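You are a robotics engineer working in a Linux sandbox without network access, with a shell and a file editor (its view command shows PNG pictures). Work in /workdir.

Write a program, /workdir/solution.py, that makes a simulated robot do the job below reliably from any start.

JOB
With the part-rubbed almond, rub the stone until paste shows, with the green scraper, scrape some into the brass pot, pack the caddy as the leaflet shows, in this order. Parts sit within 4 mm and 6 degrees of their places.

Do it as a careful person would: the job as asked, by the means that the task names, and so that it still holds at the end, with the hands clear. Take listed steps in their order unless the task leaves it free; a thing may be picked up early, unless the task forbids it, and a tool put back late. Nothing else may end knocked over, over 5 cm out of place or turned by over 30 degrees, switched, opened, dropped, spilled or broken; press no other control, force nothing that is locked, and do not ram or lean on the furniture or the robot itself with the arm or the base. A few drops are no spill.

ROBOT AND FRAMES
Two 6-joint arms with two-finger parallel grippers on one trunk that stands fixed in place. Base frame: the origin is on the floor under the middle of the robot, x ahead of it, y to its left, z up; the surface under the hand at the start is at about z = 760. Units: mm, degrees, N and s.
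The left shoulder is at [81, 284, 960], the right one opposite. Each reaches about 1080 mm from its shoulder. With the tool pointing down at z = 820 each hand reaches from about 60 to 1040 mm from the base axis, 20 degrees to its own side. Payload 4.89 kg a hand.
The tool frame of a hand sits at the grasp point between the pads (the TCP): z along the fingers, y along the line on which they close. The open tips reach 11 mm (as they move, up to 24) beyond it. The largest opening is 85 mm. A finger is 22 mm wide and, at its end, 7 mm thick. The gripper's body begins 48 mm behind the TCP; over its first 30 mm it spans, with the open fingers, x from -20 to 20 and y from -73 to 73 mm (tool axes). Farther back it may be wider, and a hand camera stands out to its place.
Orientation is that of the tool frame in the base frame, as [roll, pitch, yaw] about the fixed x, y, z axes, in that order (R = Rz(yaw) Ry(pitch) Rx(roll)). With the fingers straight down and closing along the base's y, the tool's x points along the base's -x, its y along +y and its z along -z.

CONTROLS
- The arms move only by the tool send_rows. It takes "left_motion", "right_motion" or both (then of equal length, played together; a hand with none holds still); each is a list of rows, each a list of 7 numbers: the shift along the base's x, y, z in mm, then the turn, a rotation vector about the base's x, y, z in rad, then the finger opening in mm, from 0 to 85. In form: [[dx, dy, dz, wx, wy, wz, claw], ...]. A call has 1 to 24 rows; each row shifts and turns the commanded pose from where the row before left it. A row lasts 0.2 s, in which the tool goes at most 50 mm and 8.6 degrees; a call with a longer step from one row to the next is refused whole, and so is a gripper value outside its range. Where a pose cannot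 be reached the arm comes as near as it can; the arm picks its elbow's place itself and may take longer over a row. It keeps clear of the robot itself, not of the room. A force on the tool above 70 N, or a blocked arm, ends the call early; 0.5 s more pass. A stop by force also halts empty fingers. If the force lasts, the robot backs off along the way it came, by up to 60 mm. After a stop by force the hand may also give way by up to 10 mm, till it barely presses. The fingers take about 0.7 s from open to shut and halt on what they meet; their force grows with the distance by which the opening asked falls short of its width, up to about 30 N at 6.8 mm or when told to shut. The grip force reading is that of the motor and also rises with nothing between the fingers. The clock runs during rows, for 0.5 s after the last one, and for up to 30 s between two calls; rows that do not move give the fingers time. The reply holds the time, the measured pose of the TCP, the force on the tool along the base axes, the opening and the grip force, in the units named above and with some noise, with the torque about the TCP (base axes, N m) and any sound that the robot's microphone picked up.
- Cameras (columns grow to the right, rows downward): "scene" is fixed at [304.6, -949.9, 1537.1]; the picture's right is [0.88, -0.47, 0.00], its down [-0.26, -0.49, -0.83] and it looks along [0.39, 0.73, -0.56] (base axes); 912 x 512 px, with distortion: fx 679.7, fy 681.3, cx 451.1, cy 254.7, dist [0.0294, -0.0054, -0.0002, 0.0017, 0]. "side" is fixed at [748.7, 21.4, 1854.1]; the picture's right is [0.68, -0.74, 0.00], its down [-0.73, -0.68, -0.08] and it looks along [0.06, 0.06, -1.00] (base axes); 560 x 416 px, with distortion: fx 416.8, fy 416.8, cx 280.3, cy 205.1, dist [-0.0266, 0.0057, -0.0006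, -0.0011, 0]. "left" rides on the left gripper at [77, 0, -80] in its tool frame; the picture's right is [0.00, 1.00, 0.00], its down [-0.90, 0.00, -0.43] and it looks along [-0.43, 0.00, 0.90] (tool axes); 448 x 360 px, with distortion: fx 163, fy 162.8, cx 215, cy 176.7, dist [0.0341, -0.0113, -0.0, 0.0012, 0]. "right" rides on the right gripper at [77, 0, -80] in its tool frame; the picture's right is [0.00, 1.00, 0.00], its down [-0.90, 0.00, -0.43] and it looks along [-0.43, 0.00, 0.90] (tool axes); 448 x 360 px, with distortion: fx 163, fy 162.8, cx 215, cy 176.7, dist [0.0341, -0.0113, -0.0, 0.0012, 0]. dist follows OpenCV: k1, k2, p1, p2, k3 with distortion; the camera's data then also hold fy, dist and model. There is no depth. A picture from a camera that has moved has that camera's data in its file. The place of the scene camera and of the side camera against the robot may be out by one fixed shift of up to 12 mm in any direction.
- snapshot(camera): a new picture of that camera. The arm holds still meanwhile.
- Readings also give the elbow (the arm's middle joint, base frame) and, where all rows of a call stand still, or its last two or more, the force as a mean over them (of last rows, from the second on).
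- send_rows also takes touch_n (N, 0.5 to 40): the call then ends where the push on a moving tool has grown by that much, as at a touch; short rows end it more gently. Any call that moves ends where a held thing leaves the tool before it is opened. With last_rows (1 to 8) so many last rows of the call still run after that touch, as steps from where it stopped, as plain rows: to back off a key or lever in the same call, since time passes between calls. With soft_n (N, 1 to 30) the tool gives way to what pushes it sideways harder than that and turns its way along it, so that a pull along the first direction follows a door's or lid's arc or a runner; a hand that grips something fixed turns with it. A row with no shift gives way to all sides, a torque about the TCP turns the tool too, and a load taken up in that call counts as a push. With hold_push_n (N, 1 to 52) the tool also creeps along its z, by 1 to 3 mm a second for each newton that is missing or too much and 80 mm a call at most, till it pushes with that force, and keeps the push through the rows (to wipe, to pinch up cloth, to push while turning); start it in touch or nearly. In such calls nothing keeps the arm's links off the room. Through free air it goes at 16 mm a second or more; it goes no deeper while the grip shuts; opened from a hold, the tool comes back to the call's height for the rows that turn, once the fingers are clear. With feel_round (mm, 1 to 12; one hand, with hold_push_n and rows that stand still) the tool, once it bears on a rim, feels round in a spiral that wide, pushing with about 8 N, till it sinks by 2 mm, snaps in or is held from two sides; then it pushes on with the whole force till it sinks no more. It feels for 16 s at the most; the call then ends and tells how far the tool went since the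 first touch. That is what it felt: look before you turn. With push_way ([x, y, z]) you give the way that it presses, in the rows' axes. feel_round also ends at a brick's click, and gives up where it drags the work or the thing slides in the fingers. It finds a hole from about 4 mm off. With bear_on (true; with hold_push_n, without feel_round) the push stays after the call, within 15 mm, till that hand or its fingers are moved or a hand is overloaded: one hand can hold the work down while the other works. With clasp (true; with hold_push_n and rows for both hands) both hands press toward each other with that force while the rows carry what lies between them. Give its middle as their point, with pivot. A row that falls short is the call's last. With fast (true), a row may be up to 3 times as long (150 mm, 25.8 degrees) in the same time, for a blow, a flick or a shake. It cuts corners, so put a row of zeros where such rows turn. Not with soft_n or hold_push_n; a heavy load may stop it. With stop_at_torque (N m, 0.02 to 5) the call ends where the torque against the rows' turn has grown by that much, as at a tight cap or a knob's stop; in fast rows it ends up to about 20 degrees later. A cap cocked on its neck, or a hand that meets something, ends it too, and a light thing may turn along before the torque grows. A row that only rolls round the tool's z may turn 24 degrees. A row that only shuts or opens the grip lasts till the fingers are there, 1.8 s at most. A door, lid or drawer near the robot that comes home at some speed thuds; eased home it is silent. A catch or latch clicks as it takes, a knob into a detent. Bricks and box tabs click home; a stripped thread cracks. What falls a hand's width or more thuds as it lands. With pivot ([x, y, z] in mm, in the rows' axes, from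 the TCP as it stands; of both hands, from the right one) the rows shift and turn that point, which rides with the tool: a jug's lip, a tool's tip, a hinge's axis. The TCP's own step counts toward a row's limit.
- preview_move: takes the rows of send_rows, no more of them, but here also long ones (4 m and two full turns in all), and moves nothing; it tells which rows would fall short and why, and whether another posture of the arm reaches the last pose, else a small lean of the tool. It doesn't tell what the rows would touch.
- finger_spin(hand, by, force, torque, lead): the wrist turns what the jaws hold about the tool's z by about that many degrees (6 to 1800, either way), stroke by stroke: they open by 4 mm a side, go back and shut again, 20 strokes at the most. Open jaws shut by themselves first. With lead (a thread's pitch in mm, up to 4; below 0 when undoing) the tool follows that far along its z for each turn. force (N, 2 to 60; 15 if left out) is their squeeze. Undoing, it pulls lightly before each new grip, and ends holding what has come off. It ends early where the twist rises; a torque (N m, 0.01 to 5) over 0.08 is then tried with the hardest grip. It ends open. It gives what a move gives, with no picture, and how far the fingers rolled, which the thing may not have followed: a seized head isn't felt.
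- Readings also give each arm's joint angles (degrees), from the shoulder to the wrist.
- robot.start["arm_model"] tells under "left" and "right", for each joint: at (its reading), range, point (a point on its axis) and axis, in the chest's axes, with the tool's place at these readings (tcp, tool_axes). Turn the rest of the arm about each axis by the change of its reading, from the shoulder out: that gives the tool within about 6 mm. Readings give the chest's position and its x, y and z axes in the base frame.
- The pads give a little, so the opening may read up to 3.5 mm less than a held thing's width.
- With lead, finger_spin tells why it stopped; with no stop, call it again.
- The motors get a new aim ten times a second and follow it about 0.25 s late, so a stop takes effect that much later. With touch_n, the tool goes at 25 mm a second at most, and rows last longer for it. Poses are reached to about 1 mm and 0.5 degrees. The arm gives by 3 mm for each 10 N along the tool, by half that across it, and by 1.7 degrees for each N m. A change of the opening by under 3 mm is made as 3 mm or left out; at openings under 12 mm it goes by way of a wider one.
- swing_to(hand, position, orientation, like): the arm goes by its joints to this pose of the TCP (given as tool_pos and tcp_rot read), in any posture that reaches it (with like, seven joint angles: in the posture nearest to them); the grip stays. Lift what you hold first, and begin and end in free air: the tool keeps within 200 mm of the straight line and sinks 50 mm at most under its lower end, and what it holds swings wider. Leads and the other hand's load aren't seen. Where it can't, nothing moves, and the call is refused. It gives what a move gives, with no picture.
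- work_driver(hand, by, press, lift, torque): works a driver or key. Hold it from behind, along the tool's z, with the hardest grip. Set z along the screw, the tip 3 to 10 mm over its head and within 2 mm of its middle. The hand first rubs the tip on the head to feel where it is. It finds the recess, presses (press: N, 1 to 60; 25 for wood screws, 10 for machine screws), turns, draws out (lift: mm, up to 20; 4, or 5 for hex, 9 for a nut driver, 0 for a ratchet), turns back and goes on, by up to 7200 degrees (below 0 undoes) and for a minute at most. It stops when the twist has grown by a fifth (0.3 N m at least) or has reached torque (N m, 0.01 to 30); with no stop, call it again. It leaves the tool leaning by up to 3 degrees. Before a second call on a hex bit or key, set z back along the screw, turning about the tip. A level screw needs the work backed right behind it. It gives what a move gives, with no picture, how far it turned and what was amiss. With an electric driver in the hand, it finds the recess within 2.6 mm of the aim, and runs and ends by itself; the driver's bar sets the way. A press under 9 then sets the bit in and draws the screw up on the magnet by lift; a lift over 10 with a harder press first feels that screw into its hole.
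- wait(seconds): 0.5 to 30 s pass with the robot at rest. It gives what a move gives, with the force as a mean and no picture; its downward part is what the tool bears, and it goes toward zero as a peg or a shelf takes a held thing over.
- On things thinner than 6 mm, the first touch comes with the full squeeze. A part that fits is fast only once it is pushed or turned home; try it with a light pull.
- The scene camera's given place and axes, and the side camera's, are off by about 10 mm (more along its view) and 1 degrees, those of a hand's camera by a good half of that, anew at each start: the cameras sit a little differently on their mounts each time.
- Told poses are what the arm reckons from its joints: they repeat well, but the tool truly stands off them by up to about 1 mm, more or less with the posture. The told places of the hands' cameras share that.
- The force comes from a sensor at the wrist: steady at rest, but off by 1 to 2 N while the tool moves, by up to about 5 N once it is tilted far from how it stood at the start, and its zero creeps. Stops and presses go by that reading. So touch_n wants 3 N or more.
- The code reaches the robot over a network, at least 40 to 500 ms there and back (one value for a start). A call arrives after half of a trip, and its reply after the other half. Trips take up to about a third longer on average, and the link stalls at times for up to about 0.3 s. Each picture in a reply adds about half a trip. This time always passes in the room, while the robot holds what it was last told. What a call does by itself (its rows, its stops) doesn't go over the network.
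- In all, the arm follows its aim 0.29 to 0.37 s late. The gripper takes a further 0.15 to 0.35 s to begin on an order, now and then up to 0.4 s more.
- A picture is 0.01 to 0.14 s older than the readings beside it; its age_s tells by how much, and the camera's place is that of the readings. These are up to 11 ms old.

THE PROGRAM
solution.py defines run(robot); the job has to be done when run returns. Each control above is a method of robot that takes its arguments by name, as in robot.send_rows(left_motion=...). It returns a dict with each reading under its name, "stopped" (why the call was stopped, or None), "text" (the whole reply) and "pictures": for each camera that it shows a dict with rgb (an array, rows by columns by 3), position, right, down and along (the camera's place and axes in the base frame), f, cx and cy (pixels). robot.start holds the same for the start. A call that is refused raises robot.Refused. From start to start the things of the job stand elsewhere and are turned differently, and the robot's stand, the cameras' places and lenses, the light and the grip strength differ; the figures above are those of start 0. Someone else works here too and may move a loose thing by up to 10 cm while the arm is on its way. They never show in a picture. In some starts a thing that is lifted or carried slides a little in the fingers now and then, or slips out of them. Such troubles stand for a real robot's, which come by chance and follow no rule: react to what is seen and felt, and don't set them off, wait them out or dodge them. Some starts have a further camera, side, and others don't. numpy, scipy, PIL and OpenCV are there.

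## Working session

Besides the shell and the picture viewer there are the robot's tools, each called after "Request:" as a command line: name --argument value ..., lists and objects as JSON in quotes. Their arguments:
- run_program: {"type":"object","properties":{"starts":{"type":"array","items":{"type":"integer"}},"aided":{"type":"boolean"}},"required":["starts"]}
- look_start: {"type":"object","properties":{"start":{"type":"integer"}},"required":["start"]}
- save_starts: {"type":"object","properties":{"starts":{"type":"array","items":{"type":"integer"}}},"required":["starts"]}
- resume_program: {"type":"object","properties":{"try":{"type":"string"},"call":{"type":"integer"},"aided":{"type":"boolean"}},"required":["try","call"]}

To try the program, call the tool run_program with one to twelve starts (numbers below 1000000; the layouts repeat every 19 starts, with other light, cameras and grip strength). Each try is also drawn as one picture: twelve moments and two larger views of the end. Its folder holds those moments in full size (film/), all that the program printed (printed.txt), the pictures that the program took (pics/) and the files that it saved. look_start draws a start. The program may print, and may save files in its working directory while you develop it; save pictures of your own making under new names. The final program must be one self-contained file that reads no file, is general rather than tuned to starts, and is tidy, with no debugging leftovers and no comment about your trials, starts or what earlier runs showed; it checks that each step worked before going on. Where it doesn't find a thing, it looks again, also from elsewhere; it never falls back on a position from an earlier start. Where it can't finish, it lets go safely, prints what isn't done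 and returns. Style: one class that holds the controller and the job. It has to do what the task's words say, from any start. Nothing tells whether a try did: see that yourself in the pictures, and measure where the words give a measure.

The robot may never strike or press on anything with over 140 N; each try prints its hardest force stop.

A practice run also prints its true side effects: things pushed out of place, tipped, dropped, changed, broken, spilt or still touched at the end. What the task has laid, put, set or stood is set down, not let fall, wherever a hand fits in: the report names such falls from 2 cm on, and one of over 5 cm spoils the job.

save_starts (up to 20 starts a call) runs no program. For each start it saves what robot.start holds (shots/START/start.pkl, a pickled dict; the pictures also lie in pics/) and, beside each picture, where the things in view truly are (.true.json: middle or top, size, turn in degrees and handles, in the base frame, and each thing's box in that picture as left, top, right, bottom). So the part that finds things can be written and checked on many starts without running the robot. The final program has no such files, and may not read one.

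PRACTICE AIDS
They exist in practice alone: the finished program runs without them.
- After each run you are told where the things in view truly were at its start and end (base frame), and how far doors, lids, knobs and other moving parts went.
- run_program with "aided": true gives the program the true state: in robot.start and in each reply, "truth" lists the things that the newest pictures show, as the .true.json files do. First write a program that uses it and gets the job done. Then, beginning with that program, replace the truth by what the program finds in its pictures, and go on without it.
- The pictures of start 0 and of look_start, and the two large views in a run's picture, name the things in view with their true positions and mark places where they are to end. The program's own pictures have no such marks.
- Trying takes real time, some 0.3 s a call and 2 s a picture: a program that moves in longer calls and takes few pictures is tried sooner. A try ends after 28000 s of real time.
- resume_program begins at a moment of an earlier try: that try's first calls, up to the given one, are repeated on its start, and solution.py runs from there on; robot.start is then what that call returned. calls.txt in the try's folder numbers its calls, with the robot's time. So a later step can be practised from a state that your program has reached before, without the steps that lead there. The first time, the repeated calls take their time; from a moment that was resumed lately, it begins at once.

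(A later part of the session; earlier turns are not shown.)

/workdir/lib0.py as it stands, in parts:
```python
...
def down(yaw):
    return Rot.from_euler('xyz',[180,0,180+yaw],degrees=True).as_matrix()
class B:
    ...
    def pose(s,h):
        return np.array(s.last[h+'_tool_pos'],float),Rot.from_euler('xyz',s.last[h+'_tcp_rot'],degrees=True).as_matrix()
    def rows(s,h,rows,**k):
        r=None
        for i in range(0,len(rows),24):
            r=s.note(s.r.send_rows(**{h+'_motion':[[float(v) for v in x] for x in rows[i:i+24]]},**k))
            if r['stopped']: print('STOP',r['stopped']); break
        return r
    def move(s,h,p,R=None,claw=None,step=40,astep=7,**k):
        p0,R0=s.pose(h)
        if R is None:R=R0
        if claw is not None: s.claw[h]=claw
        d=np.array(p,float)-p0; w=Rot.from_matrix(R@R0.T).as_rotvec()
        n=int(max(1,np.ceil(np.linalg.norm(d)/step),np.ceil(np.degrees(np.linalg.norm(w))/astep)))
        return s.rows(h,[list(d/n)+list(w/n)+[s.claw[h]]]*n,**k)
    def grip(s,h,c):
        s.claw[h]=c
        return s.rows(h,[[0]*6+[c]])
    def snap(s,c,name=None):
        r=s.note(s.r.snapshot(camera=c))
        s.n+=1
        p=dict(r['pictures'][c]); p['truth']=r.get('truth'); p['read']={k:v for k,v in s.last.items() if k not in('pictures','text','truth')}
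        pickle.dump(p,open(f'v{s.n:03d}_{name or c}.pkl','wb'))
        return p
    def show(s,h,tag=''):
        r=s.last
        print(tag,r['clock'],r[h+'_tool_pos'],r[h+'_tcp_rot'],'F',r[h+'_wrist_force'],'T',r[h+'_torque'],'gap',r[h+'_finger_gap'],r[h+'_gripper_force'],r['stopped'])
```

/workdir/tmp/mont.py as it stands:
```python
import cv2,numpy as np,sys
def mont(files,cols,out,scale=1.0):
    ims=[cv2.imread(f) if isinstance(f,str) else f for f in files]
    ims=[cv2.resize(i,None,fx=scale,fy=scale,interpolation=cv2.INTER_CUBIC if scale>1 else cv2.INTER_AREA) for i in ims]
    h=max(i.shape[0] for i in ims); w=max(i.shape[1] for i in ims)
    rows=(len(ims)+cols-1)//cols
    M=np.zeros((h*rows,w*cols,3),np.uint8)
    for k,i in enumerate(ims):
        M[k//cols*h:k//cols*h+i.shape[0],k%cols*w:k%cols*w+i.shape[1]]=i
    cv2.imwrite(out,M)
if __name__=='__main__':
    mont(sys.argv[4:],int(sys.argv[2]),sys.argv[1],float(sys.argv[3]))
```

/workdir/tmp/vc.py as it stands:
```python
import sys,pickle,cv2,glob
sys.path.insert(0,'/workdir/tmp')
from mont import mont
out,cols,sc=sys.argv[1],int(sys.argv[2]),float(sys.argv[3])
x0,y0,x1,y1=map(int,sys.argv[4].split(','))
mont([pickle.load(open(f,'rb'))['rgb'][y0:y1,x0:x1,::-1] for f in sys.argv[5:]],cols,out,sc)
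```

View /workdir/tmp/a.png

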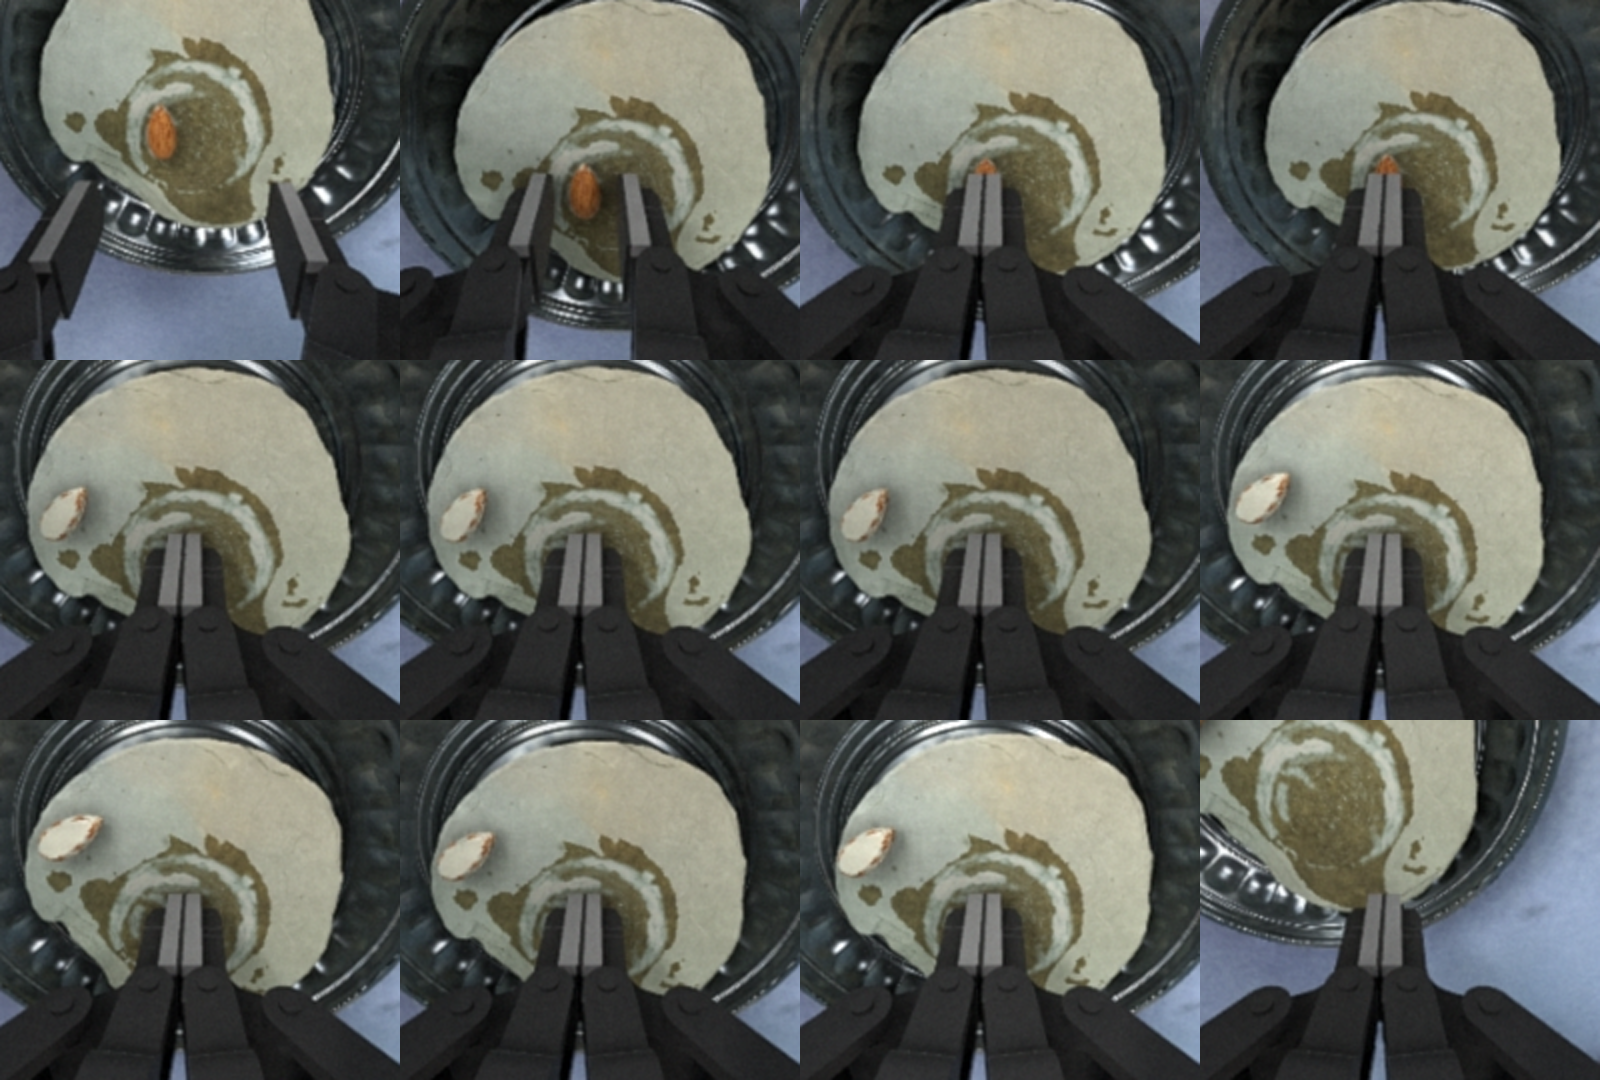

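```bash
cd /workdir; python3 - <<'E'
s=open('lib0.py').read()
s=s.replace("print('STOP',r['stopped'])","print('STOP',r['stopped'][:90])").replace("r[h+'_gripper_force'],r['stopped'])","r[h+'_gripper_force'])")
s+='''    def t(s,*ns):
        print('   ',' | '.join(f"{n[:12]} {s.truth[n]['centre']} y{s.truth[n]['yaw']} t{s.truth[n]['tilt']} {s.truth[n]['foot_top_z']}" for n in ns))
'''
open('lib0.py','w').write(s)
E
cat > exp2.py <<'E'
def run(robot):
    b=B(robot); T=b.truth; h='right'; A='part-rubbed almond'; S='rubbing stone'
    a=np.array(T[A]['centre']); st=np.array(T[S]['centre'])
    yaw=(T[A]['yaw']+90)%180-90
    R=down(yaw)
    b.move(h,[a[0],a[1],815],R,22); b.show(h,'above')
    b.move(h,[a[0],a[1],803],R); b.show(h,'above')
    r=b.move(h,[a[0],a[1],790],R,touch_n=3,step=1); b.show(h,'touch')
    z=b.pose(h)[0][2]
    for i in range(3):
        b.move(h,[a[0],a[1],z+1.1],R); b.show(h,'at')
    r=b.grip(h,6); b.show(h,'grip')
    b.move(h,[a[0],a[1],z+15]); b.show(h,'lift'); b.snap(h,'lift'); b.t(A,S)
    if b.last[h+'_finger_gap']<7: return
    r=b.move(h,[st[0],st[1],z+5]); 
    r=b.move(h,[st[0],st[1],z-5],touch_n=3,step=1); b.show(h,'touch')
    for k in range(6):
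        n=8; rad=15
        ang=np.arange(25)*2*np.pi/n
        P=np.c_[rad*np.cos(ang),rad*np.sin(ang)]
        if k==0: b.rows(h,[[rad/2,0,0,0,0,0,6]]*2,hold_push_n=4)
        r=b.rows(h,[list(d)+[0,0,0,0,6] for d in np.diff(P,axis=0)],hold_push_n=4)
        b.show(h,f'rub{k}')
        b.snap(h,f'rub{k}'); b.t(A,S)
    p=b.pose(h)[0]
    b.move(h,p+[50,0,25]); b.snap(h,'after'); b.snap('scene'); b.snap('side')
    print(list(b.truth))
E
cat lib0.py exp2.py > solution.py
```

```text
(no output)
```

Request:
run_program --starts '[17]' --aided true

```text
start 17: the program ran to its end; ended at 64 s after 28 calls; force stops 0; side effects: none; picture: runs/005_start17/film.png
truly, at the start (base frame, mm): part-rubbed almond middle [789.0, -202.0, 779.0], turned 149.0 degrees; rubbing stone middle [791.0, -188.0, 769.0], turned -89.0 degrees; green scraper middle [529.0, -42.0, 767.0], turned 14.0 degrees; brass pot middle [690.0, -403.0, 773.0], turned -92.0 degrees; teak caddy middle [582.0, -246.0, 769.0], turned -97.0 degrees; face-pack spatula middle [504.0, -569.0, 764.0], turned -110.0 degrees; sandalwood stick middle [592.0, 52.0, 768.0], turned 8.0 degrees; turmeric root middle [601.0, 101.0, 767.0], turned -5.0 degrees; nutmeg middle [579.0, 169.0, 769.0], turned -4.0 degrees; pot lid middle [584.0, -474.0, 773.0], turned -89.0 degrees; almond middle [713.0, 121.0, 764.0], turned 26.0 degrees; small steel bowl middle [720.0, -497.0, 775.0], turned -94.0 degrees; almond middle [737.0, 36.0, 768.0], turned 101.0 degrees; almond middle [699.0, -26.0, 764.0], turned -54.0 degrees; wide steel bowl middle [753.0, 32.0, 776.0], turned -94.0 degrees; almond middle [757.0, 47.0, 768.0], turned 76.0 degrees
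truly, at the end (base frame, mm): part-rubbed almond middle [854.0, -188.0, 805.0], turned 147.0 degrees; rubbing stone middle [792.0, -187.0, 769.0], turned -88.0 degrees; green scraper middle [529.0, -42.0, 767.0], turned 14.0 degrees; brass pot middle [690.0, -403.0, 773.0], turned -92.0 degrees; teak caddy middle [582.0, -246.0, 769.0], turned -97.0 degrees; face-pack spatula middle [504.0, -569.0, 764.0], turned -110.0 degrees; sandalwood stick middle [592.0, 52.0, 768.0], turned 8.0 degrees; turmeric root middle [601.0, 101.0, 767.0], turned -5.0 degrees; nutmeg middle [579.0, 169.0, 769.0], turned -4.0 degrees; pot lid middle [584.0, -474.0, 773.0], turned -89.0 degrees; fluted steel plate middle [791.0, -180.0, 771.0], turned -88.0 degrees; almond middle [699.0, -26.0, 764.0], turned -54.0 degrees; almond middle [752.0, 18.0, 768.0], turned -74.0 degrees; almond middle [773.0, 30.0, 768.0], turned -89.0 degrees; wide steel bowl middle [753.0, 32.0, 776.0], turned -94.0 degrees; almond middle [737.0, 36.0, 768.0], turned 101.0 degrees
 [-179.9, 0.4, 149.0] F [0.0, 0.1, 0.2] T [-0.01, 0.0, 0.0] gap 21.8 0.0
at 10.6 [789.1, -201.4, 799.9] [-179.6, -0.3, 149.0] F [-0.4, 0.4, 0.3] T [-0.05, -0.05, 0.01] gap 21.8 0.1
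at 11.9 [789.3, -202.9, 800.2] [179.8, 0.0, 149.0] F [-0.3, -0.2, 0.5] T [0.02, -0.04, 0.01] gap 21.8 0.0
grip 13.7 [789.1, -202.9, 801.3] [179.9, 0.0, 149.0] F [-0.4, -1.1, 3.4] T [0.01, -0.03, 0.01] gap 10.9 13.8
lift 14.9 [788.9, -201.7, 812.9] [179.9, -0.1, 149.0] F [-0.5, -0.2, -0.4] T [0.04, -0.06, 0.01] gap 10.9 13.1
    part-rubbed  [788.0, -201.0, 791.0] y145.0 t17 [786.0, 797.0] | rubbing ston [791.0, -187.0, 769.0] y-89.0 t0 [763.0, 775.0]
STOP stopped in row 5 (right hand): the force on the tool changed by as much as was asked; the 
touch 18.8 [790.8, -188.1, 801.7] [179.9, -0.1, 149.0] F [-0.5, 0.1, 0.6] T [-0.03, -0.07, 0.01] gap 10.9 12.5
rub0 27.1 [806.0, -187.6, 799.3] [179.8, 0.1, 149.1] F [-1.4, -1.4, 3.6] T [0.03, -0.12, 0.02] gap 10.1 13.1
    part-rubbed  [804.0, -187.0, 781.0] y147.0 t30 [773.0, 788.0] | rubbing ston [792.0, -187.0, 769.0] y-88.0 t0 [762.0, 775.0]
rub1 33.8 [805.9, -188.1, 799.2] [179.8, 0.1, 149.1] F [-0.4, -1.3, 3.3] T [0.01, 0.02, 0.01] gap 10.1 13.7
    part-rubbed  [804.0, -188.0, 781.0] y147.0 t30 [773.0, 788.0] | rubbing ston [792.0, -187.0, 769.0] y-88.0 t0 [762.0, 775.0]
rub2 40.2 [806.3, -188.3, 799.2] [179.8, 0.1, 149.1] F [-0.6, -1.8, 4.5] T [0.04, 0.03, 0.02] gap 10.1 13.4
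    part-rubbed  [805.0, -188.0, 781.0] y147.0 t30 [773.0, 788.0] | rubbing ston [792.0, -187.0, 769.0] y-88.0 t0 [762.0, 775.0]
rub3 46.9 [805.9, -188.0, 799.2] [179.8, 0.1, 149.1] F [-1.1, -1.5, 3.7] T [0.03, -0.04, 0.01] gap 10.1 13.2
    part-rubbed  [804.0, -188.0, 781.0] y147.0 t30 [773.0, 788.0] | rubbing ston [792.0, -187.0, 769.0] y-88.0 t0 [762.0, 775.0]
rub4 53.4 [806.2, -188.5, 799.2] [179.8, 0.1, 149.1] F [-0.7, -1.3, 4.2] T [0.0, -0.02, 0.03] gap 10.1 13.1
    part-rubbed  [805.0, -188.0, 781.0] y147.0 t30 [773.0, 788.0] | rubbing ston [792.0, -187.0, 769.0] y-88.0 t0 [762.0, 775.0]
rub5 59.9 [805.9, -188.2, 799.2] [179.8, 0.1, 149.1] F [-0.8, -1.0, 3.2] T [0.0, 0.01, 0.02] gap 10.1 13.2
    part-rubbed  [804.0, -188.0, 781.0] y147.0 t31 [773.0, 788.0] | rubbing ston [792.0, -187.0, 769.0] y-88.0 t0 [762.0, 775.0]
['part-rubbed almond', 'rubbing stone', 'green scraper', 'brass pot', 'teak caddy', 'face-pack spatula', 'sandalwood stick', 'turmeric root', 'nutmeg', 'pot lid', 'almond', 'small steel bowl', 'wide steel bowl', 'fluted steel plate']
```

```bash
cd /workdir; head -7 runs/005_start17/printed.txt; python3 tmp/vc.py tmp/a.png 4 2 115,110,315,290 runs/005_start17/v00[1-8]*.pkl
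```

```text
above 4.1 [788.8, -203.1, 815.4] [179.9, -0.1, 149.0] F [-0.1, -0.4, 0.2] T [0.03, -0.04, 0.01] gap 21.8 0.0
above 6.2 [789.2, -201.2, 802.7] [179.9, -0.1, 149.0] F [0.2, -0.4, 0.3] T [0.06, 0.04, 0.01] gap 21.4 0.0
STOP stopped in row 5 (right hand): the force on the tool changed by as much as was asked; the 
touch 8.2 [789.0, -201.6, 799.1] [179.9, -0.1, 149.0] F [-0.1, 0.2, 0.9] T [-0.03, -0.01, 0.0] gap 21.8 0.2
at 9.4 [789.2, -201.4, 800.1] [-179.9, 0.4, 149.0] F [0.0, 0.1, 0.2] T [-0.01, 0.0, 0.0] gap 21.8 0.0
at 10.6 [789.1, -201.4, 799.9] [-179.6, -0.3, 149.0] F [-0.4, 0.4, 0.3] T [-0.05, -0.05, 0.01] gap 21.8 0.1
at 11.9 [789.3, -202.9, 800.2] [179.8, 0.0, 149.0] F [-0.3, -0.2, 0.5] T [0.02, -0.04, 0.01] gap 21.8 0.0
```

View /workdir/tmp/a.png

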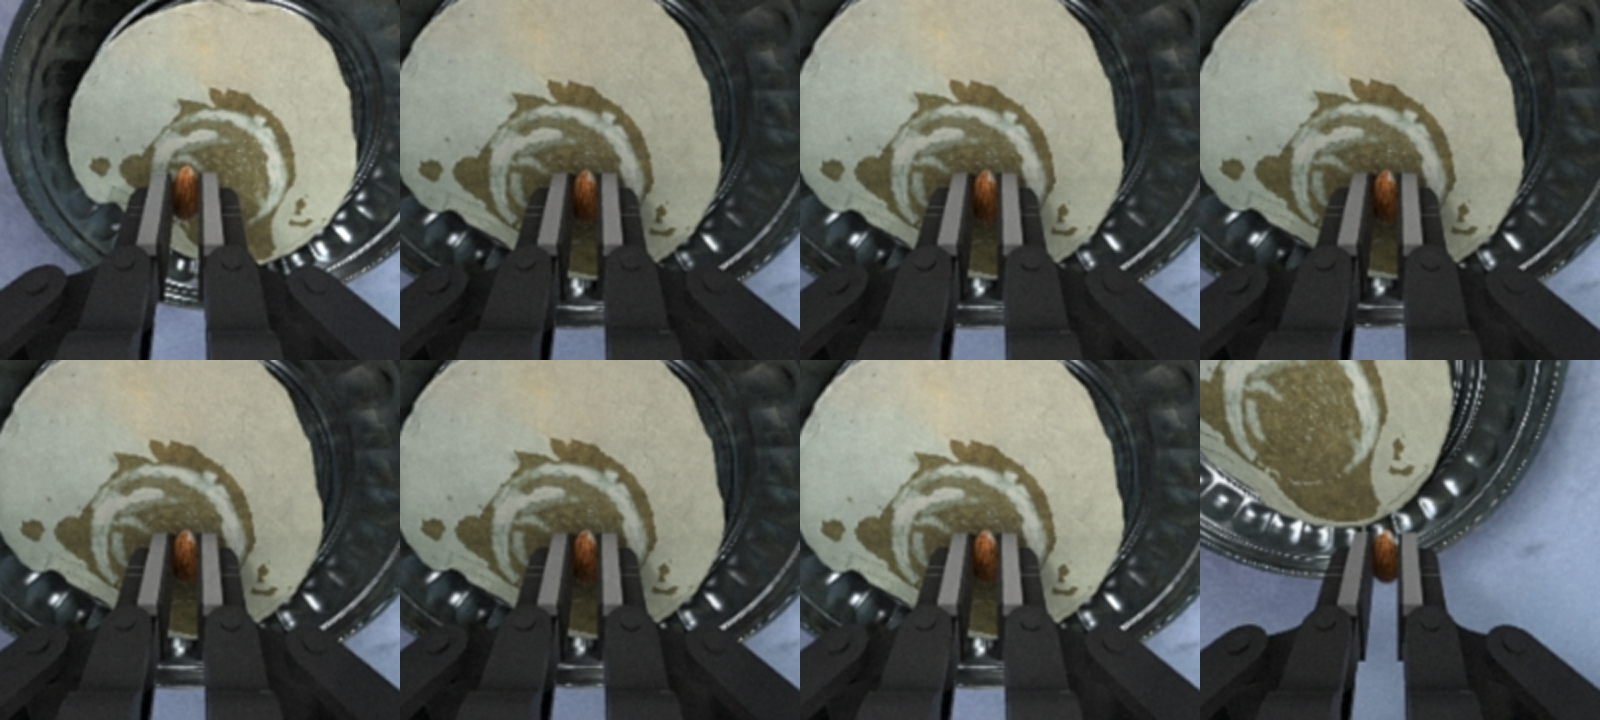

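```bash
cd /workdir; cat > exp2.py <<'E'
A='part-rubbed almond'; S='rubbing stone'
def circ(b,h,rad,F,n=8,turns=3):
    ang=np.arange(n*turns+1)*2*np.pi/n
    P=np.c_[rad*np.cos(ang),rad*np.sin(ang)]
    return b.rows(h,[list(d)+[0,0,0,0,b.claw[h]] for d in np.diff(P,axis=0)],hold_push_n=F)
def trial(b,h,along,clear,claw,F=4):
    T=b.truth; print('=== along',along,'clear',clear,'claw',claw)
    b.snap(h); b.t(A,S)
    a=np.array(T[A]['centre']); st=np.array(T[S]['centre'])
    yaw=(T[A]['yaw']+(90 if along else 0)+90)%180-90
    R=down(yaw)
    b.move(h,[a[0],a[1],812],R,32 if along else 20)
    b.move(h,[a[0],a[1],802],R)
    r=b.move(h,[a[0],a[1],790],R,touch_n=3,step=1); b.show(h,'touch')
    z=b.pose(h)[0][2]
    b.move(h,[a[0],a[1],z+clear],R); b.show(h,'at')
    r=b.grip(h,claw); b.show(h,'grip'); b.t(A)
    b.move(h,[a[0],a[1],z+10]); b.show(h,'lift'); b.snap(h,'lift'); b.t(A)
    if b.last[h+'_finger_gap']>3:
        b.move(h,[st[0]+12,st[1],z+5]); 
        b.move(h,[st[0]+12,st[1],z-5],touch_n=3,step=1); b.show(h,'touch')
        b.rows(h,[[0]*6+[claw]]*15,hold_push_n=F); b.show(h,'push'); b.t(A)
        for k in range(2):
            circ(b,h,12,F); b.show(h,'rub'); b.t(A)
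        b.snap(h,'rub'); b.t(A,S)
        b.move(h,[st[0],st[1]-10,z+2])
    b.grip(h,34)
    b.move(h,[st[0]+25,st[1],820])
def run(robot):
    b=B(robot); h='right'
    st=b.truth[S]['centre']
    b.move(h,[st[0]+25,st[1],820],down(0),40)
    trial(b,h,True,1.2,0)
    trial(b,h,False,0.5,0)
    trial(b,h,True,2.0,0)
    b.snap(h)
E
cat lib0.py exp2.py > solution.py
```

```text
(no output)
```

Request:
run_program --starts '[17]' --aided true

```text
start 17: the program ran to its end; ended at 93 s after 46 calls; force stops 0; side effects: none; picture: runs/006_start17/film.png
truly, at the start (base frame, mm): part-rubbed almond middle [789.0, -202.0, 779.0], turned 149.0 degrees; rubbing stone middle [791.0, -188.0, 769.0], turned -89.0 degrees; green scraper middle [529.0, -42.0, 767.0], turned 14.0 degrees; brass pot middle [690.0, -403.0, 773.0], turned -92.0 degrees; teak caddy middle [582.0, -246.0, 769.0], turned -97.0 degrees; face-pack spatula middle [504.0, -569.0, 764.0], turned -110.0 degrees; sandalwood stick middle [592.0, 52.0, 768.0], turned 8.0 degrees; turmeric root middle [601.0, 101.0, 767.0], turned -5.0 degrees; nutmeg middle [579.0, 169.0, 769.0], turned -4.0 degrees; pot lid middle [584.0, -474.0, 773.0], turned -89.0 degrees; almond middle [713.0, 121.0, 764.0], turned 26.0 degrees; small steel bowl middle [720.0, -497.0, 775.0], turned -94.0 degrees; almond middle [737.0, 36.0, 768.0], turned 101.0 degrees; almond middle [699.0, -26.0, 764.0], turned -54.0 degrees; wide steel bowl middle [753.0, 32.0, 776.0], turned -94.0 degrees; almond middle [757.0, 47.0, 768.0], turned 76.0 degrees
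truly, at the end (base frame, mm): part-rubbed almond middle [789.0, -196.0, 779.0], turned 152.0 degrees; rubbing stone middle [791.0, -187.0, 769.0], turned -88.0 degrees; green scraper middle [529.0, -42.0, 767.0], turned 14.0 degrees; brass pot middle [690.0, -403.0, 773.0], turned -92.0 degrees; teak caddy middle [582.0, -246.0, 769.0], turned -97.0 degrees; face-pack spatula middle [504.0, -569.0, 764.0], turned -110.0 degrees; sandalwood stick middle [592.0, 52.0, 768.0], turned 8.0 degrees; turmeric root middle [601.0, 101.0, 767.0], turned -5.0 degrees; nutmeg middle [579.0, 169.0, 769.0], turned -4.0 degrees; pot lid middle [584.0, -474.0, 773.0], turned -89.0 degrees; fluted steel plate middle [791.0, -181.0, 771.0], turned -89.0 degrees; almond middle [699.0, -26.0, 764.0], turned -54.0 degrees; almond middle [752.0, 18.0, 768.0], turned -74.0 degrees; almond middle [773.0, 30.0, 768.0], turned -89.0 degrees; wide steel bowl middle [753.0, 32.0, 776.0], turned -94.0 degrees; almond middle [737.0, 36.0, 768.0], turned 101.0 degrees
775.0]
=== along False clear 0.5 claw 0
    part-rubbed  [792.0, -198.0, 779.0] y149.0 t0 [775.0, 783.0] | rubbing ston [791.0, -187.0, 769.0] y-88.0 t0 [763.0, 775.0]
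STOP stopped in row 6 (right hand): the force on the tool changed by as much as was asked; the 
touch 46.9 [791.9, -198.5, 799.3] [180.0, -0.3, 149.4] F [0.0, 0.3, 1.0] T [-0.04, -0.02, 0.0] gap 19.9 0.0
at 48.2 [791.7, -198.5, 799.4] [179.8, 0.4, 148.8] F [0.2, 0.2, 0.8] T [-0.03, 0.03, 0.0] gap 19.9 0.1
grip 50.1 [791.7, -198.5, 799.5] [179.8, 0.3, 148.8] F [0.2, -0.1, 0.9] T [-0.01, 0.03, 0.0] gap 11.7 34.2
    part-rubbed  [792.0, -199.0, 779.0] y150.0 t0 [775.0, 783.0]
lift 51.3 [792.4, -197.7, 809.7] [179.8, 0.3, 148.8] F [-0.4, 0.4, -0.6] T [-0.08, -0.05, 0.0] gap 11.7 34.4
    part-rubbed  [792.0, -198.0, 789.0] y150.0 t0 [786.0, 793.0]
STOP stopped in row 9 (right hand): the force on the tool changed by as much as was asked; the 
touch 55.9 [802.8, -187.8, 799.8] [179.8, 0.3, 148.8] F [-0.2, 0.5, 0.9] T [-0.09, -0.02, 0.01] gap 11.7 33.9
push 59.9 [802.9, -187.6, 799.7] [179.8, 0.3, 148.8] F [-0.6, 0.1, 4.9] T [-0.05, 0.06, 0.01] gap 11.7 33.8
    part-rubbed  [803.0, -188.0, 779.0] y150.0 t0 [775.0, 783.0]
rub 65.8 [802.7, -187.7, 799.7] [179.9, 0.3, 148.9] F [-0.8, -0.6, 3.8] T [-0.06, -0.01, 0.02] gap 11.7 34.0
    part-rubbed  [803.0, -188.0, 779.0] y150.0 t0 [775.0, 783.0]
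rub 71.7 [802.8, -187.3, 799.7] [179.9, 0.3, 148.9] F [-0.3, -0.8, 3.3] T [-0.02, -0.02, 0.02] gap 11.7 33.4
    part-rubbed  [803.0, -187.0, 779.0] y150.0 t1 [775.0, 783.0]
    part-rubbed  [803.0, -187.0, 779.0] y150.0 t1 [775.0, 783.0] | rubbing ston [791.0, -187.0, 769.0] y-88.0 t0 [762.0, 775.0]
=== along True clear 2.0 claw 0
    part-rubbed  [791.0, -197.0, 779.0] y149.0 t0 [775.0, 783.0] | rubbing ston [791.0, -187.0, 769.0] y-88.0 t0 [763.0, 775.0]
STOP stopped in row 6 (right hand): the force on the tool changed by as much as was asked; the 
touch 84.2 [790.9, -196.9, 798.6] [-180.0, 0.3, -120.8] F [0.2, 0.1, 0.5] T [-0.02, 0.01, 0.03] gap 30.8 0.0
at 85.4 [790.9, -196.8, 800.7] [-179.7, -0.4, -121.3] F [-0.4, 0.2, -0.5] T [-0.01, -0.07, 0.01] gap 30.8 0.1
grip 87.0 [792.0, -196.5, 805.6] [-179.5, -0.2, -121.3] F [-0.5, 0.4, 9.5] T [-0.06, -0.06, 0.01] gap 0.0 24.0
    part-rubbed  [789.0, -196.0, 779.0] y152.0 t0 [775.0, 782.0]
lift 88.3 [791.3, -197.3, 806.2] [-179.6, -0.2, -121.3] F [1.6, 1.1, 4.1] T [-0.01, 0.03, 0.0] gap 0.0 24.1
    part-rubbed  [789.0, -196.0, 779.0] y151.0 t6 [774.0, 784.0]
```

```bash
cd /workdir; d=$(ls -d runs/* | tail -1); grep -v STOP $d/printed.txt; python3 tmp/vc.py tmp/a.png 5 1.6 115,110,315,290 $d/v*.pkl
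```

```text
=== along True clear 1.2 claw 0
    part-rubbed  [789.0, -202.0, 779.0] y149.0 t0 [775.0, 783.0] | rubbing ston [791.0, -188.0, 769.0] y-89.0 t0 [763.0, 775.0]
touch 10.4 [789.6, -202.3, 798.4] [179.9, -0.1, -121.2] F [0.1, 0.2, 0.7] T [0.04, 0.03, 0.02] gap 32.0 0.1
at 11.6 [788.9, -201.3, 799.6] [-179.6, -0.3, -120.7] F [-0.3, -0.2, 0.0] T [0.04, -0.04, 0.01] gap 32.0 0.0
grip 13.4 [788.2, -201.8, 799.7] [-179.7, -0.3, -120.7] F [0.1, 0.2, 0.7] T [-0.02, 0.0, 0.01] gap 24.6 34.6
    part-rubbed  [789.0, -202.0, 779.0] y149.0 t0 [775.0, 783.0]
lift 14.6 [789.3, -202.0, 807.9] [-179.7, -0.3, -120.7] F [-0.1, -0.4, -0.5] T [0.06, -0.02, 0.01] gap 24.6 33.1
    part-rubbed  [790.0, -202.0, 788.0] y149.0 t0 [784.0, 792.0]
touch 18.9 [802.9, -187.7, 799.8] [-179.6, 0.0, -120.7] F [-0.2, 0.0, 0.6] T [0.0, -0.02, 0.0] gap 24.6 33.6
push 22.9 [803.2, -187.6, 799.7] [-179.5, 0.0, -120.7] F [-1.0, -0.3, 5.0] T [0.0, -0.04, 0.02] gap 24.6 33.6
    part-rubbed  [804.0, -188.0, 779.0] y149.0 t0 [775.0, 783.0]
rub 28.8 [802.6, -187.9, 799.1] [-179.8, 0.0, -120.7] F [-0.1, -1.1, 3.8] T [0.02, 0.04, 0.02] gap 24.6 33.4
    part-rubbed  [803.0, -188.0, 779.0] y149.0 t0 [775.0, 783.0]
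rub 34.6 [802.6, -187.6, 799.1] [-179.9, 0.0, -120.7] F [-0.3, -1.0, 3.5] T [0.01, 0.03, 0.02] gap 24.6 33.9
    part-rubbed  [803.0, -188.0, 779.0] y149.0 t0 [775.0, 783.0]
    part-rubbed  [803.0, -187.0, 779.0] y149.0 t0 [775.0, 783.0] | rubbing ston [791.0, -187.0, 769.0] y-88.0 t0 [762.0, 775.0]
=== along False clear 0.5 claw 0
    part-rubbed  [792.0, -198.0, 779.0] y149.0 t0 [775.0, 783.0] | rubbing ston [791.0, -187.0, 769.0] y-88.0 t0 [763.0, 775.0]
touch 46.9 [791.9, -198.5, 799.3] [180.0, -0.3, 149.4] F [0.0, 0.3, 1.0] T [-0.04, -0.02, 0.0] gap 19.9 0.0
at 48.2 [791.7, -198.5, 799.4] [179.8, 0.4, 148.8] F [0.2, 0.2, 0.8] T [-0.03, 0.03, 0.0] gap 19.9 0.1
grip 50.1 [791.7, -198.5, 799.5] [179.8, 0.3, 148.8] F [0.2, -0.1, 0.9] T [-0.01, 0.03, 0.0] gap 11.7 34.2
    part-rubbed  [792.0, -199.0, 779.0] y150.0 t0 [775.0, 783.0]
lift 51.3 [792.4, -197.7, 809.7] [179.8, 0.3, 148.8] F [-0.4, 0.4, -0.6] T [-0.08, -0.05, 0.0] gap 11.7 34.4
    part-rubbed  [792.0, -198.0, 789.0] y150.0 t0 [786.0, 793.0]
touch 55.9 [802.8, -187.8, 799.8] [179.8, 0.3, 148.8] F [-0.2, 0.5, 0.9] T [-0.09, -0.02, 0.01] gap 11.7 33.9
push 59.9 [802.9, -187.6, 799.7] [179.8, 0.3, 148.8] F [-0.6, 0.1, 4.9] T [-0.05, 0.06, 0.01] gap 11.7 33.8
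    part-rubbed  [803.0, -188.0, 779.0] y150.0 t0 [775.0, 783.0]
rub 65.8 [802.7, -187.7, 799.7] [179.9, 0.3, 148.9] F [-0.8, -0.6, 3.8] T [-0.06, -0.01, 0.02] gap 11.7 34.0
    part-rubbed  [803.0, -188.0, 779.0] y150.0 t0 [775.0, 783.0]
rub 71.7 [802.8, -187.3, 799.7] [179.9, 0.3, 148.9] F [-0.3, -0.8, 3.3] T [-0.02, -0.02, 0.02] gap 11.7 33.4
    part-rubbed  [803.0, -187.0, 779.0] y150.0 t1 [775.0, 783.0]
    part-rubbed  [803.0, -187.0, 779.0] y150.0 t1 [775.0, 783.0] | rubbing ston [791.0, -187.0, 769.0] y-88.0 t0 [762.0, 775.0]
=== along True clear 2.0 claw 0
    part-rubbed  [791.0, -197.0, 779.0] y149.0 t0 [775.0, 783.0] | rubbing ston [791.0, -187.0, 769.0] y-88.0 t0 [763.0, 775.0]
touch 84.2 [790.9, -196.9, 798.6] [-180.0, 0.3, -120.8] F [0.2, 0.1, 0.5] T [-0.02, 0.01, 0.03] gap 30.8 0.0
at 85.4 [790.9, -196.8, 800.7] [-179.7, -0.4, -121.3] F [-0.4, 0.2, -0.5] T [-0.01, -0.07, 0.01] gap 30.8 0.1
grip 87.0 [792.0, -196.5, 805.6] [-179.5, -0.2, -121.3] F [-0.5, 0.4, 9.5] T [-0.06, -0.06, 0.01] gap 0.0 24.0
    part-rubbed  [789.0, -196.0, 779.0] y152.0 t0 [775.0, 782.0]
lift 88.3 [791.3, -197.3, 806.2] [-179.6, -0.2, -121.3] F [1.6, 1.1, 4.1] T [-0.01, 0.03, 0.0] gap 0.0 24.1
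    part-rubbed  [789.0, -196.0, 779.0] y151.0 t6 [774.0, 784.0]
```

View /workdir/tmp/a.png

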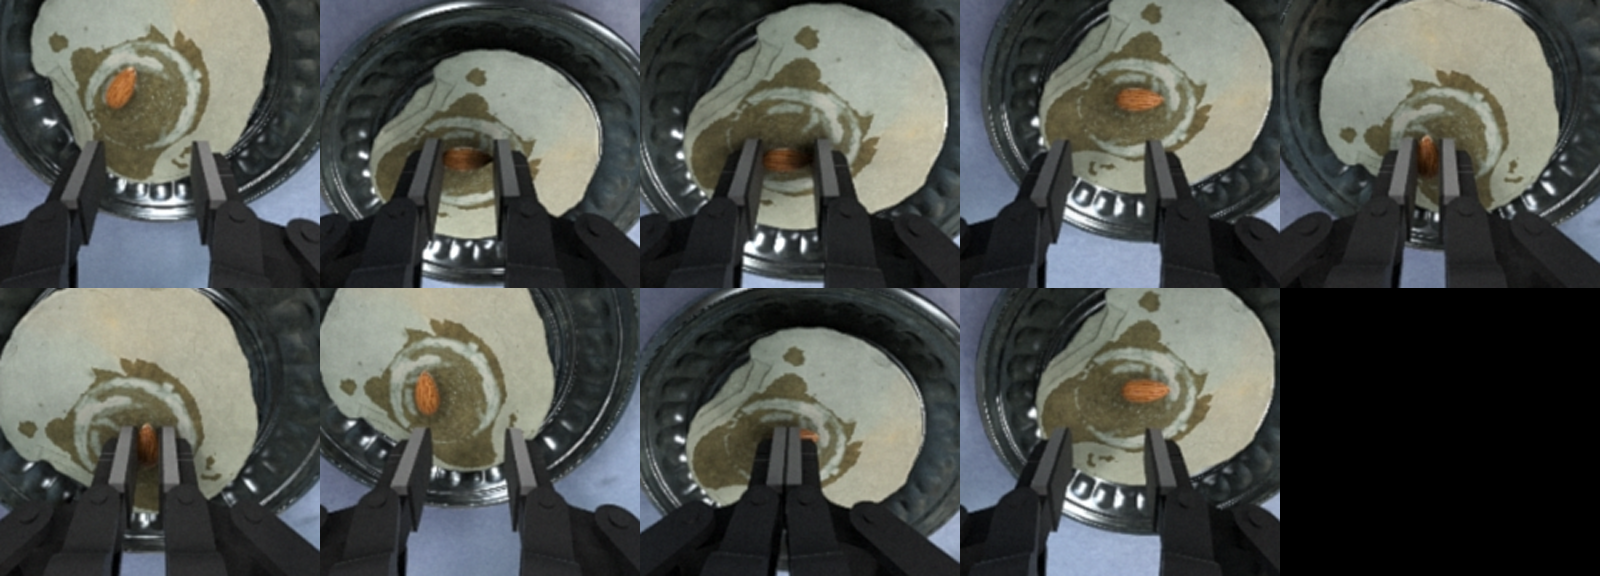

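```bash
cd /workdir; sed -n 26,34p runs/006_start17/calls.txt; python3 - <<'E'
s=open('exp2.py').read()
s=s[:s.index('def trial')]+'''
def run(robot):
    b=B(robot); h='right'; b.claw[h]=0
    for F,k in [(4,3),(7,3),(10,3)]:
        for i in range(k):
            circ(b,h,12,F,n=6,turns=4); b.show(h,f'rub {F}')
        b.snap(h,'rub'); b.t(A,S)
        if b.last.get('sound'): print(b.last['sound'])
    print(b.last['text'][-300:])
    p=b.pose(h)[0]
    b.move(h,p+[0,0,15]);b.move(h,p+[30,-15,15]); b.snap(h,'after'); print(list(b.truth))
'''
open('exp3.py','w').write(s)
E
cat lib0.py exp3.py > solution.py
```

```text
26 51.8 s snapshot
27 53.2 s send_rows
28 55.9 s send_rows
29 59.9 s send_rows
30 65.8 s send_rows
31 71.7 s send_rows
32 72.1 s snapshot
33 73.5 s send_rows
34 75.3 s send_rows
```

Request:
resume_program --try "006_start17" --call 31 --aided true

```text
start 17: the program ran to its end; ended at 130 s after 15 calls; force stops 0; side effects: none; picture: runs/007_start17/film.png
truly, at the start (base frame, mm): part-rubbed almond middle [789.0, -202.0, 779.0], turned 149.0 degrees; rubbing stone middle [791.0, -188.0, 769.0], turned -89.0 degrees; green scraper middle [529.0, -42.0, 767.0], turned 14.0 degrees; brass pot middle [690.0, -403.0, 773.0], turned -92.0 degrees; teak caddy middle [582.0, -246.0, 769.0], turned -97.0 degrees; face-pack spatula middle [504.0, -569.0, 764.0], turned -110.0 degrees; sandalwood stick middle [592.0, 52.0, 768.0], turned 8.0 degrees; turmeric root middle [601.0, 101.0, 767.0], turned -5.0 degrees; nutmeg middle [579.0, 169.0, 769.0], turned -4.0 degrees; pot lid middle [584.0, -474.0, 773.0], turned -89.0 degrees; almond middle [713.0, 121.0, 764.0], turned 26.0 degrees; small steel bowl middle [720.0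, -497.0, 775.0], turned -94.0 degrees; almond middle [737.0, 36.0, 768.0], turned 101.0 degrees; almond middle [699.0, -26.0, 764.0], turned -54.0 degrees; wide steel bowl middle [753.0, 32.0, 776.0], turned -94.0 degrees; almond middle [757.0, 47.0, 768.0], turned 76.0 degrees
truly, at the end (base frame, mm): part-rubbed almond middle [832.0, -204.0, 794.0], turned 149.0 degrees; rubbing stone middle [791.0, -186.0, 769.0], turned -88.0 degrees; green scraper middle [529.0, -42.0, 767.0], turned 14.0 degrees; brass pot middle [690.0, -403.0, 773.0], turned -92.0 degrees; teak caddy middle [582.0, -246.0, 769.0], turned -97.0 degrees; face-pack spatula middle [504.0, -569.0, 764.0], turned -110.0 degrees; sandalwood stick middle [592.0, 52.0, 768.0], turned 8.0 degrees; turmeric root middle [601.0, 101.0, 767.0], turned -5.0 degrees; nutmeg middle [579.0, 169.0, 769.0], turned -4.0 degrees; pot lid middle [584.0, -474.0, 773.0], turned -89.0 degrees; fluted steel plate middle [791.0, -180.0, 771.0], turned -88.0 degrees; almond middle [699.0, -26.0, 764.0], turned -54.0 degrees; almond middle [752.0, 18.0, 768.0], turned -74.0 degrees; almond middle [773.0, 30.0, 768.0], turned -89.0 degrees; wide steel bowl middle [753.0, 32.0, 776.0], turned -94.0 degrees; almond middle [737.0, 36.0, 768.0], turned 101.0 degrees
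rub 4 77.5 [802.9, -187.6, 799.4] [179.9, 0.3, 148.9] F [-1.0, -1.3, 4.2] T [0.02, -0.04, 0.02] gap 11.7 33.6
rub 4 83.4 [802.7, -187.2, 799.2] [179.9, 0.3, 148.9] F [-0.4, -1.4, 4.1] T [0.04, 0.0, 0.01] gap 11.7 33.5
rub 4 89.2 [803.0, -188.0, 799.5] [179.9, 0.3, 148.9] F [-1.2, -1.0, 3.6] T [-0.01, -0.04, 0.01] gap 11.7 33.7
    part-rubbed  [803.0, -188.0, 779.0] y149.0 t1 [775.0, 783.0] | rubbing ston [791.0, -187.0, 769.0] y-88.0 t0 [762.0, 775.0]
rub 7 95.7 [802.6, -188.2, 799.5] [179.9, 0.3, 148.9] F [-0.4, -2.0, 7.3] T [0.01, 0.14, 0.03] gap 11.7 33.9
rub 7 101.6 [802.8, -187.8, 799.5] [179.9, 0.3, 148.9] F [-0.6, -1.6, 5.6] T [0.03, 0.09, 0.02] gap 11.7 33.9
rub 7 107.5 [802.6, -187.0, 799.3] [179.9, 0.3, 148.9] F [-0.4, -1.7, 5.9] T [0.0, 0.06, 0.02] gap 11.7 34.1
    part-rubbed  [802.0, -187.0, 779.0] y149.0 t1 [775.0, 783.0] | rubbing ston [791.0, -187.0, 769.0] y-88.0 t0 [762.0, 775.0]
rub 10 114.0 [802.9, -187.9, 799.2] [179.9, 0.3, 148.9] F [-2.3, -3.5, 10.0] T [0.02, 0.06, 0.03] gap 11.7 33.7
rub 10 119.9 [802.7, -187.4, 799.2] [179.9, 0.3, 148.9] F [-1.2, -3.3, 10.5] T [0.0, 0.08, 0.04] gap 11.7 34.1
rub 10 125.8 [802.5, -188.0, 799.2] [179.9, 0.3, 148.9] F [-1.3, -2.7, 9.6] T [-0.01, 0.05, 0.02] gap 11.7 33.9
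    part-rubbed  [803.0, -188.0, 779.0] y149.0 t1 [775.0, 783.0] | rubbing ston [791.0, -186.0, 769.0] y-88.0 t0 [762.0, 775.0]
11.7
right_gripper_force: 33.9
right_joint angles: [7.5, 49.8, 0.0, 69.8, 120.0, 90.1, 38.6]
right_elbow: [380.9, -370.9, 1234.1]
right joints allow a turn about the tool's z of: [130.0, -210.0]
chest position: [-0.3, 0.1, 960.2]
chest axes: [[1.0, 0.0, 0.0003], [0.0, 1.0, 0.0], [-0.0003, 0.0, 1.0]]
['part-rubbed almond', 'rubbing stone', 'green scraper', 'brass pot', 'teak caddy', 'face-pack spatula', 'sandalwood stick', 'turmeric root', 'nutmeg', 'pot lid', 'fluted steel plate', 'almond', 'wide steel bowl']
```

```bash
cd /workdir; d=$(ls -d runs/* | tail -1); python3 tmp/vc.py tmp/a.png 4 2 115,110,315,290 $d/v*.pkl
```

```text
(no output)
```

View /workdir/tmp/a.png

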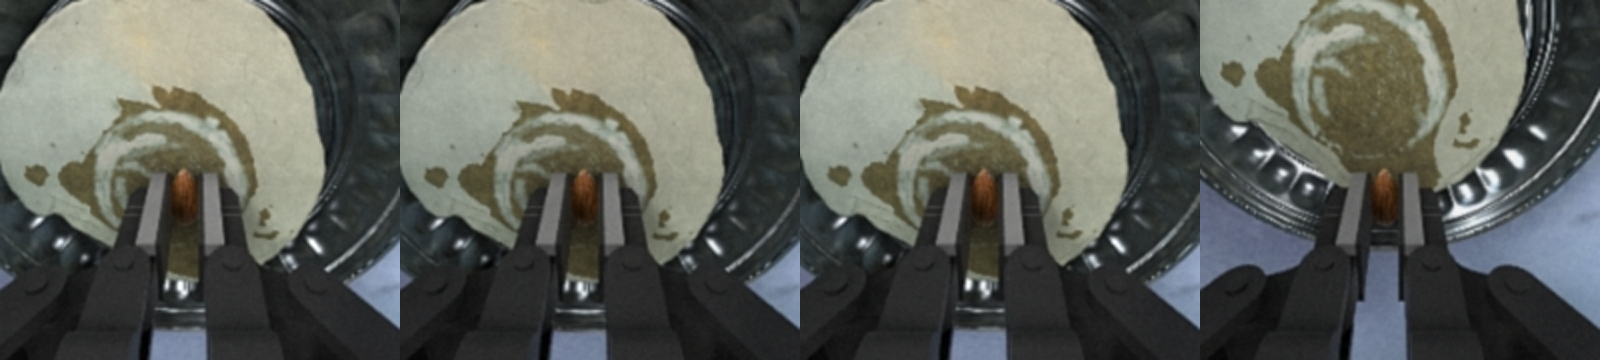

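```bash
cd /workdir; cat > tmp/geo.py <<'E'
import numpy as np,cv2,pickle
def proj(c,P):
    P=np.asarray(P,float)-c['position']
    x=P@c['right'];y=P@c['down'];z=P@c['along']
    x=x/z;y=y/z;k1,k2,p1,p2,k3=c['dist'];r2=x*x+y*y
    s=1+k1*r2+k2*r2*r2+k3*r2**3
    return np.stack([c['f']*(x*s+2*p1*x*y+p2*(r2+2*x*x))+c['cx'],c['fy']*(y*s+p1*(r2+2*y*y)+2*p2*x*y)+c['cy']],-1)
def ortho(c,ctr,yaw,hx,hy,res):
    u=np.arange(-hx,hx,res)+res/2;v=np.arange(hy,-hy,-res)-res/2
    U,V=np.meshgrid(u,v);a=np.radians(yaw)
    P=np.stack([ctr[0]+U*np.cos(a)-V*np.sin(a),ctr[1]+U*np.sin(a)+V*np.cos(a),U*0+ctr[2]],-1)
    m=proj(c,P).astype(np.float32)
    return cv2.remap(c['rgb'],m[...,0],m[...,1],cv2.INTER_CUBIC)
def L(f): return pickle.load(open(f,'rb'))
E
python3 - <<'E'
import sys; sys.path.insert(0,'tmp')
from geo import *; from mont import mont
ims=[ortho(L(f),[791,-187,775.3],-89,65,65,0.2)[...,::-1] for f in ['runs/006_start17/v007_right.pkl','runs/007_start17/v004_after.pkl']]
mont(ims,2,'tmp/a.png')
E
```

```text
(no output)
```

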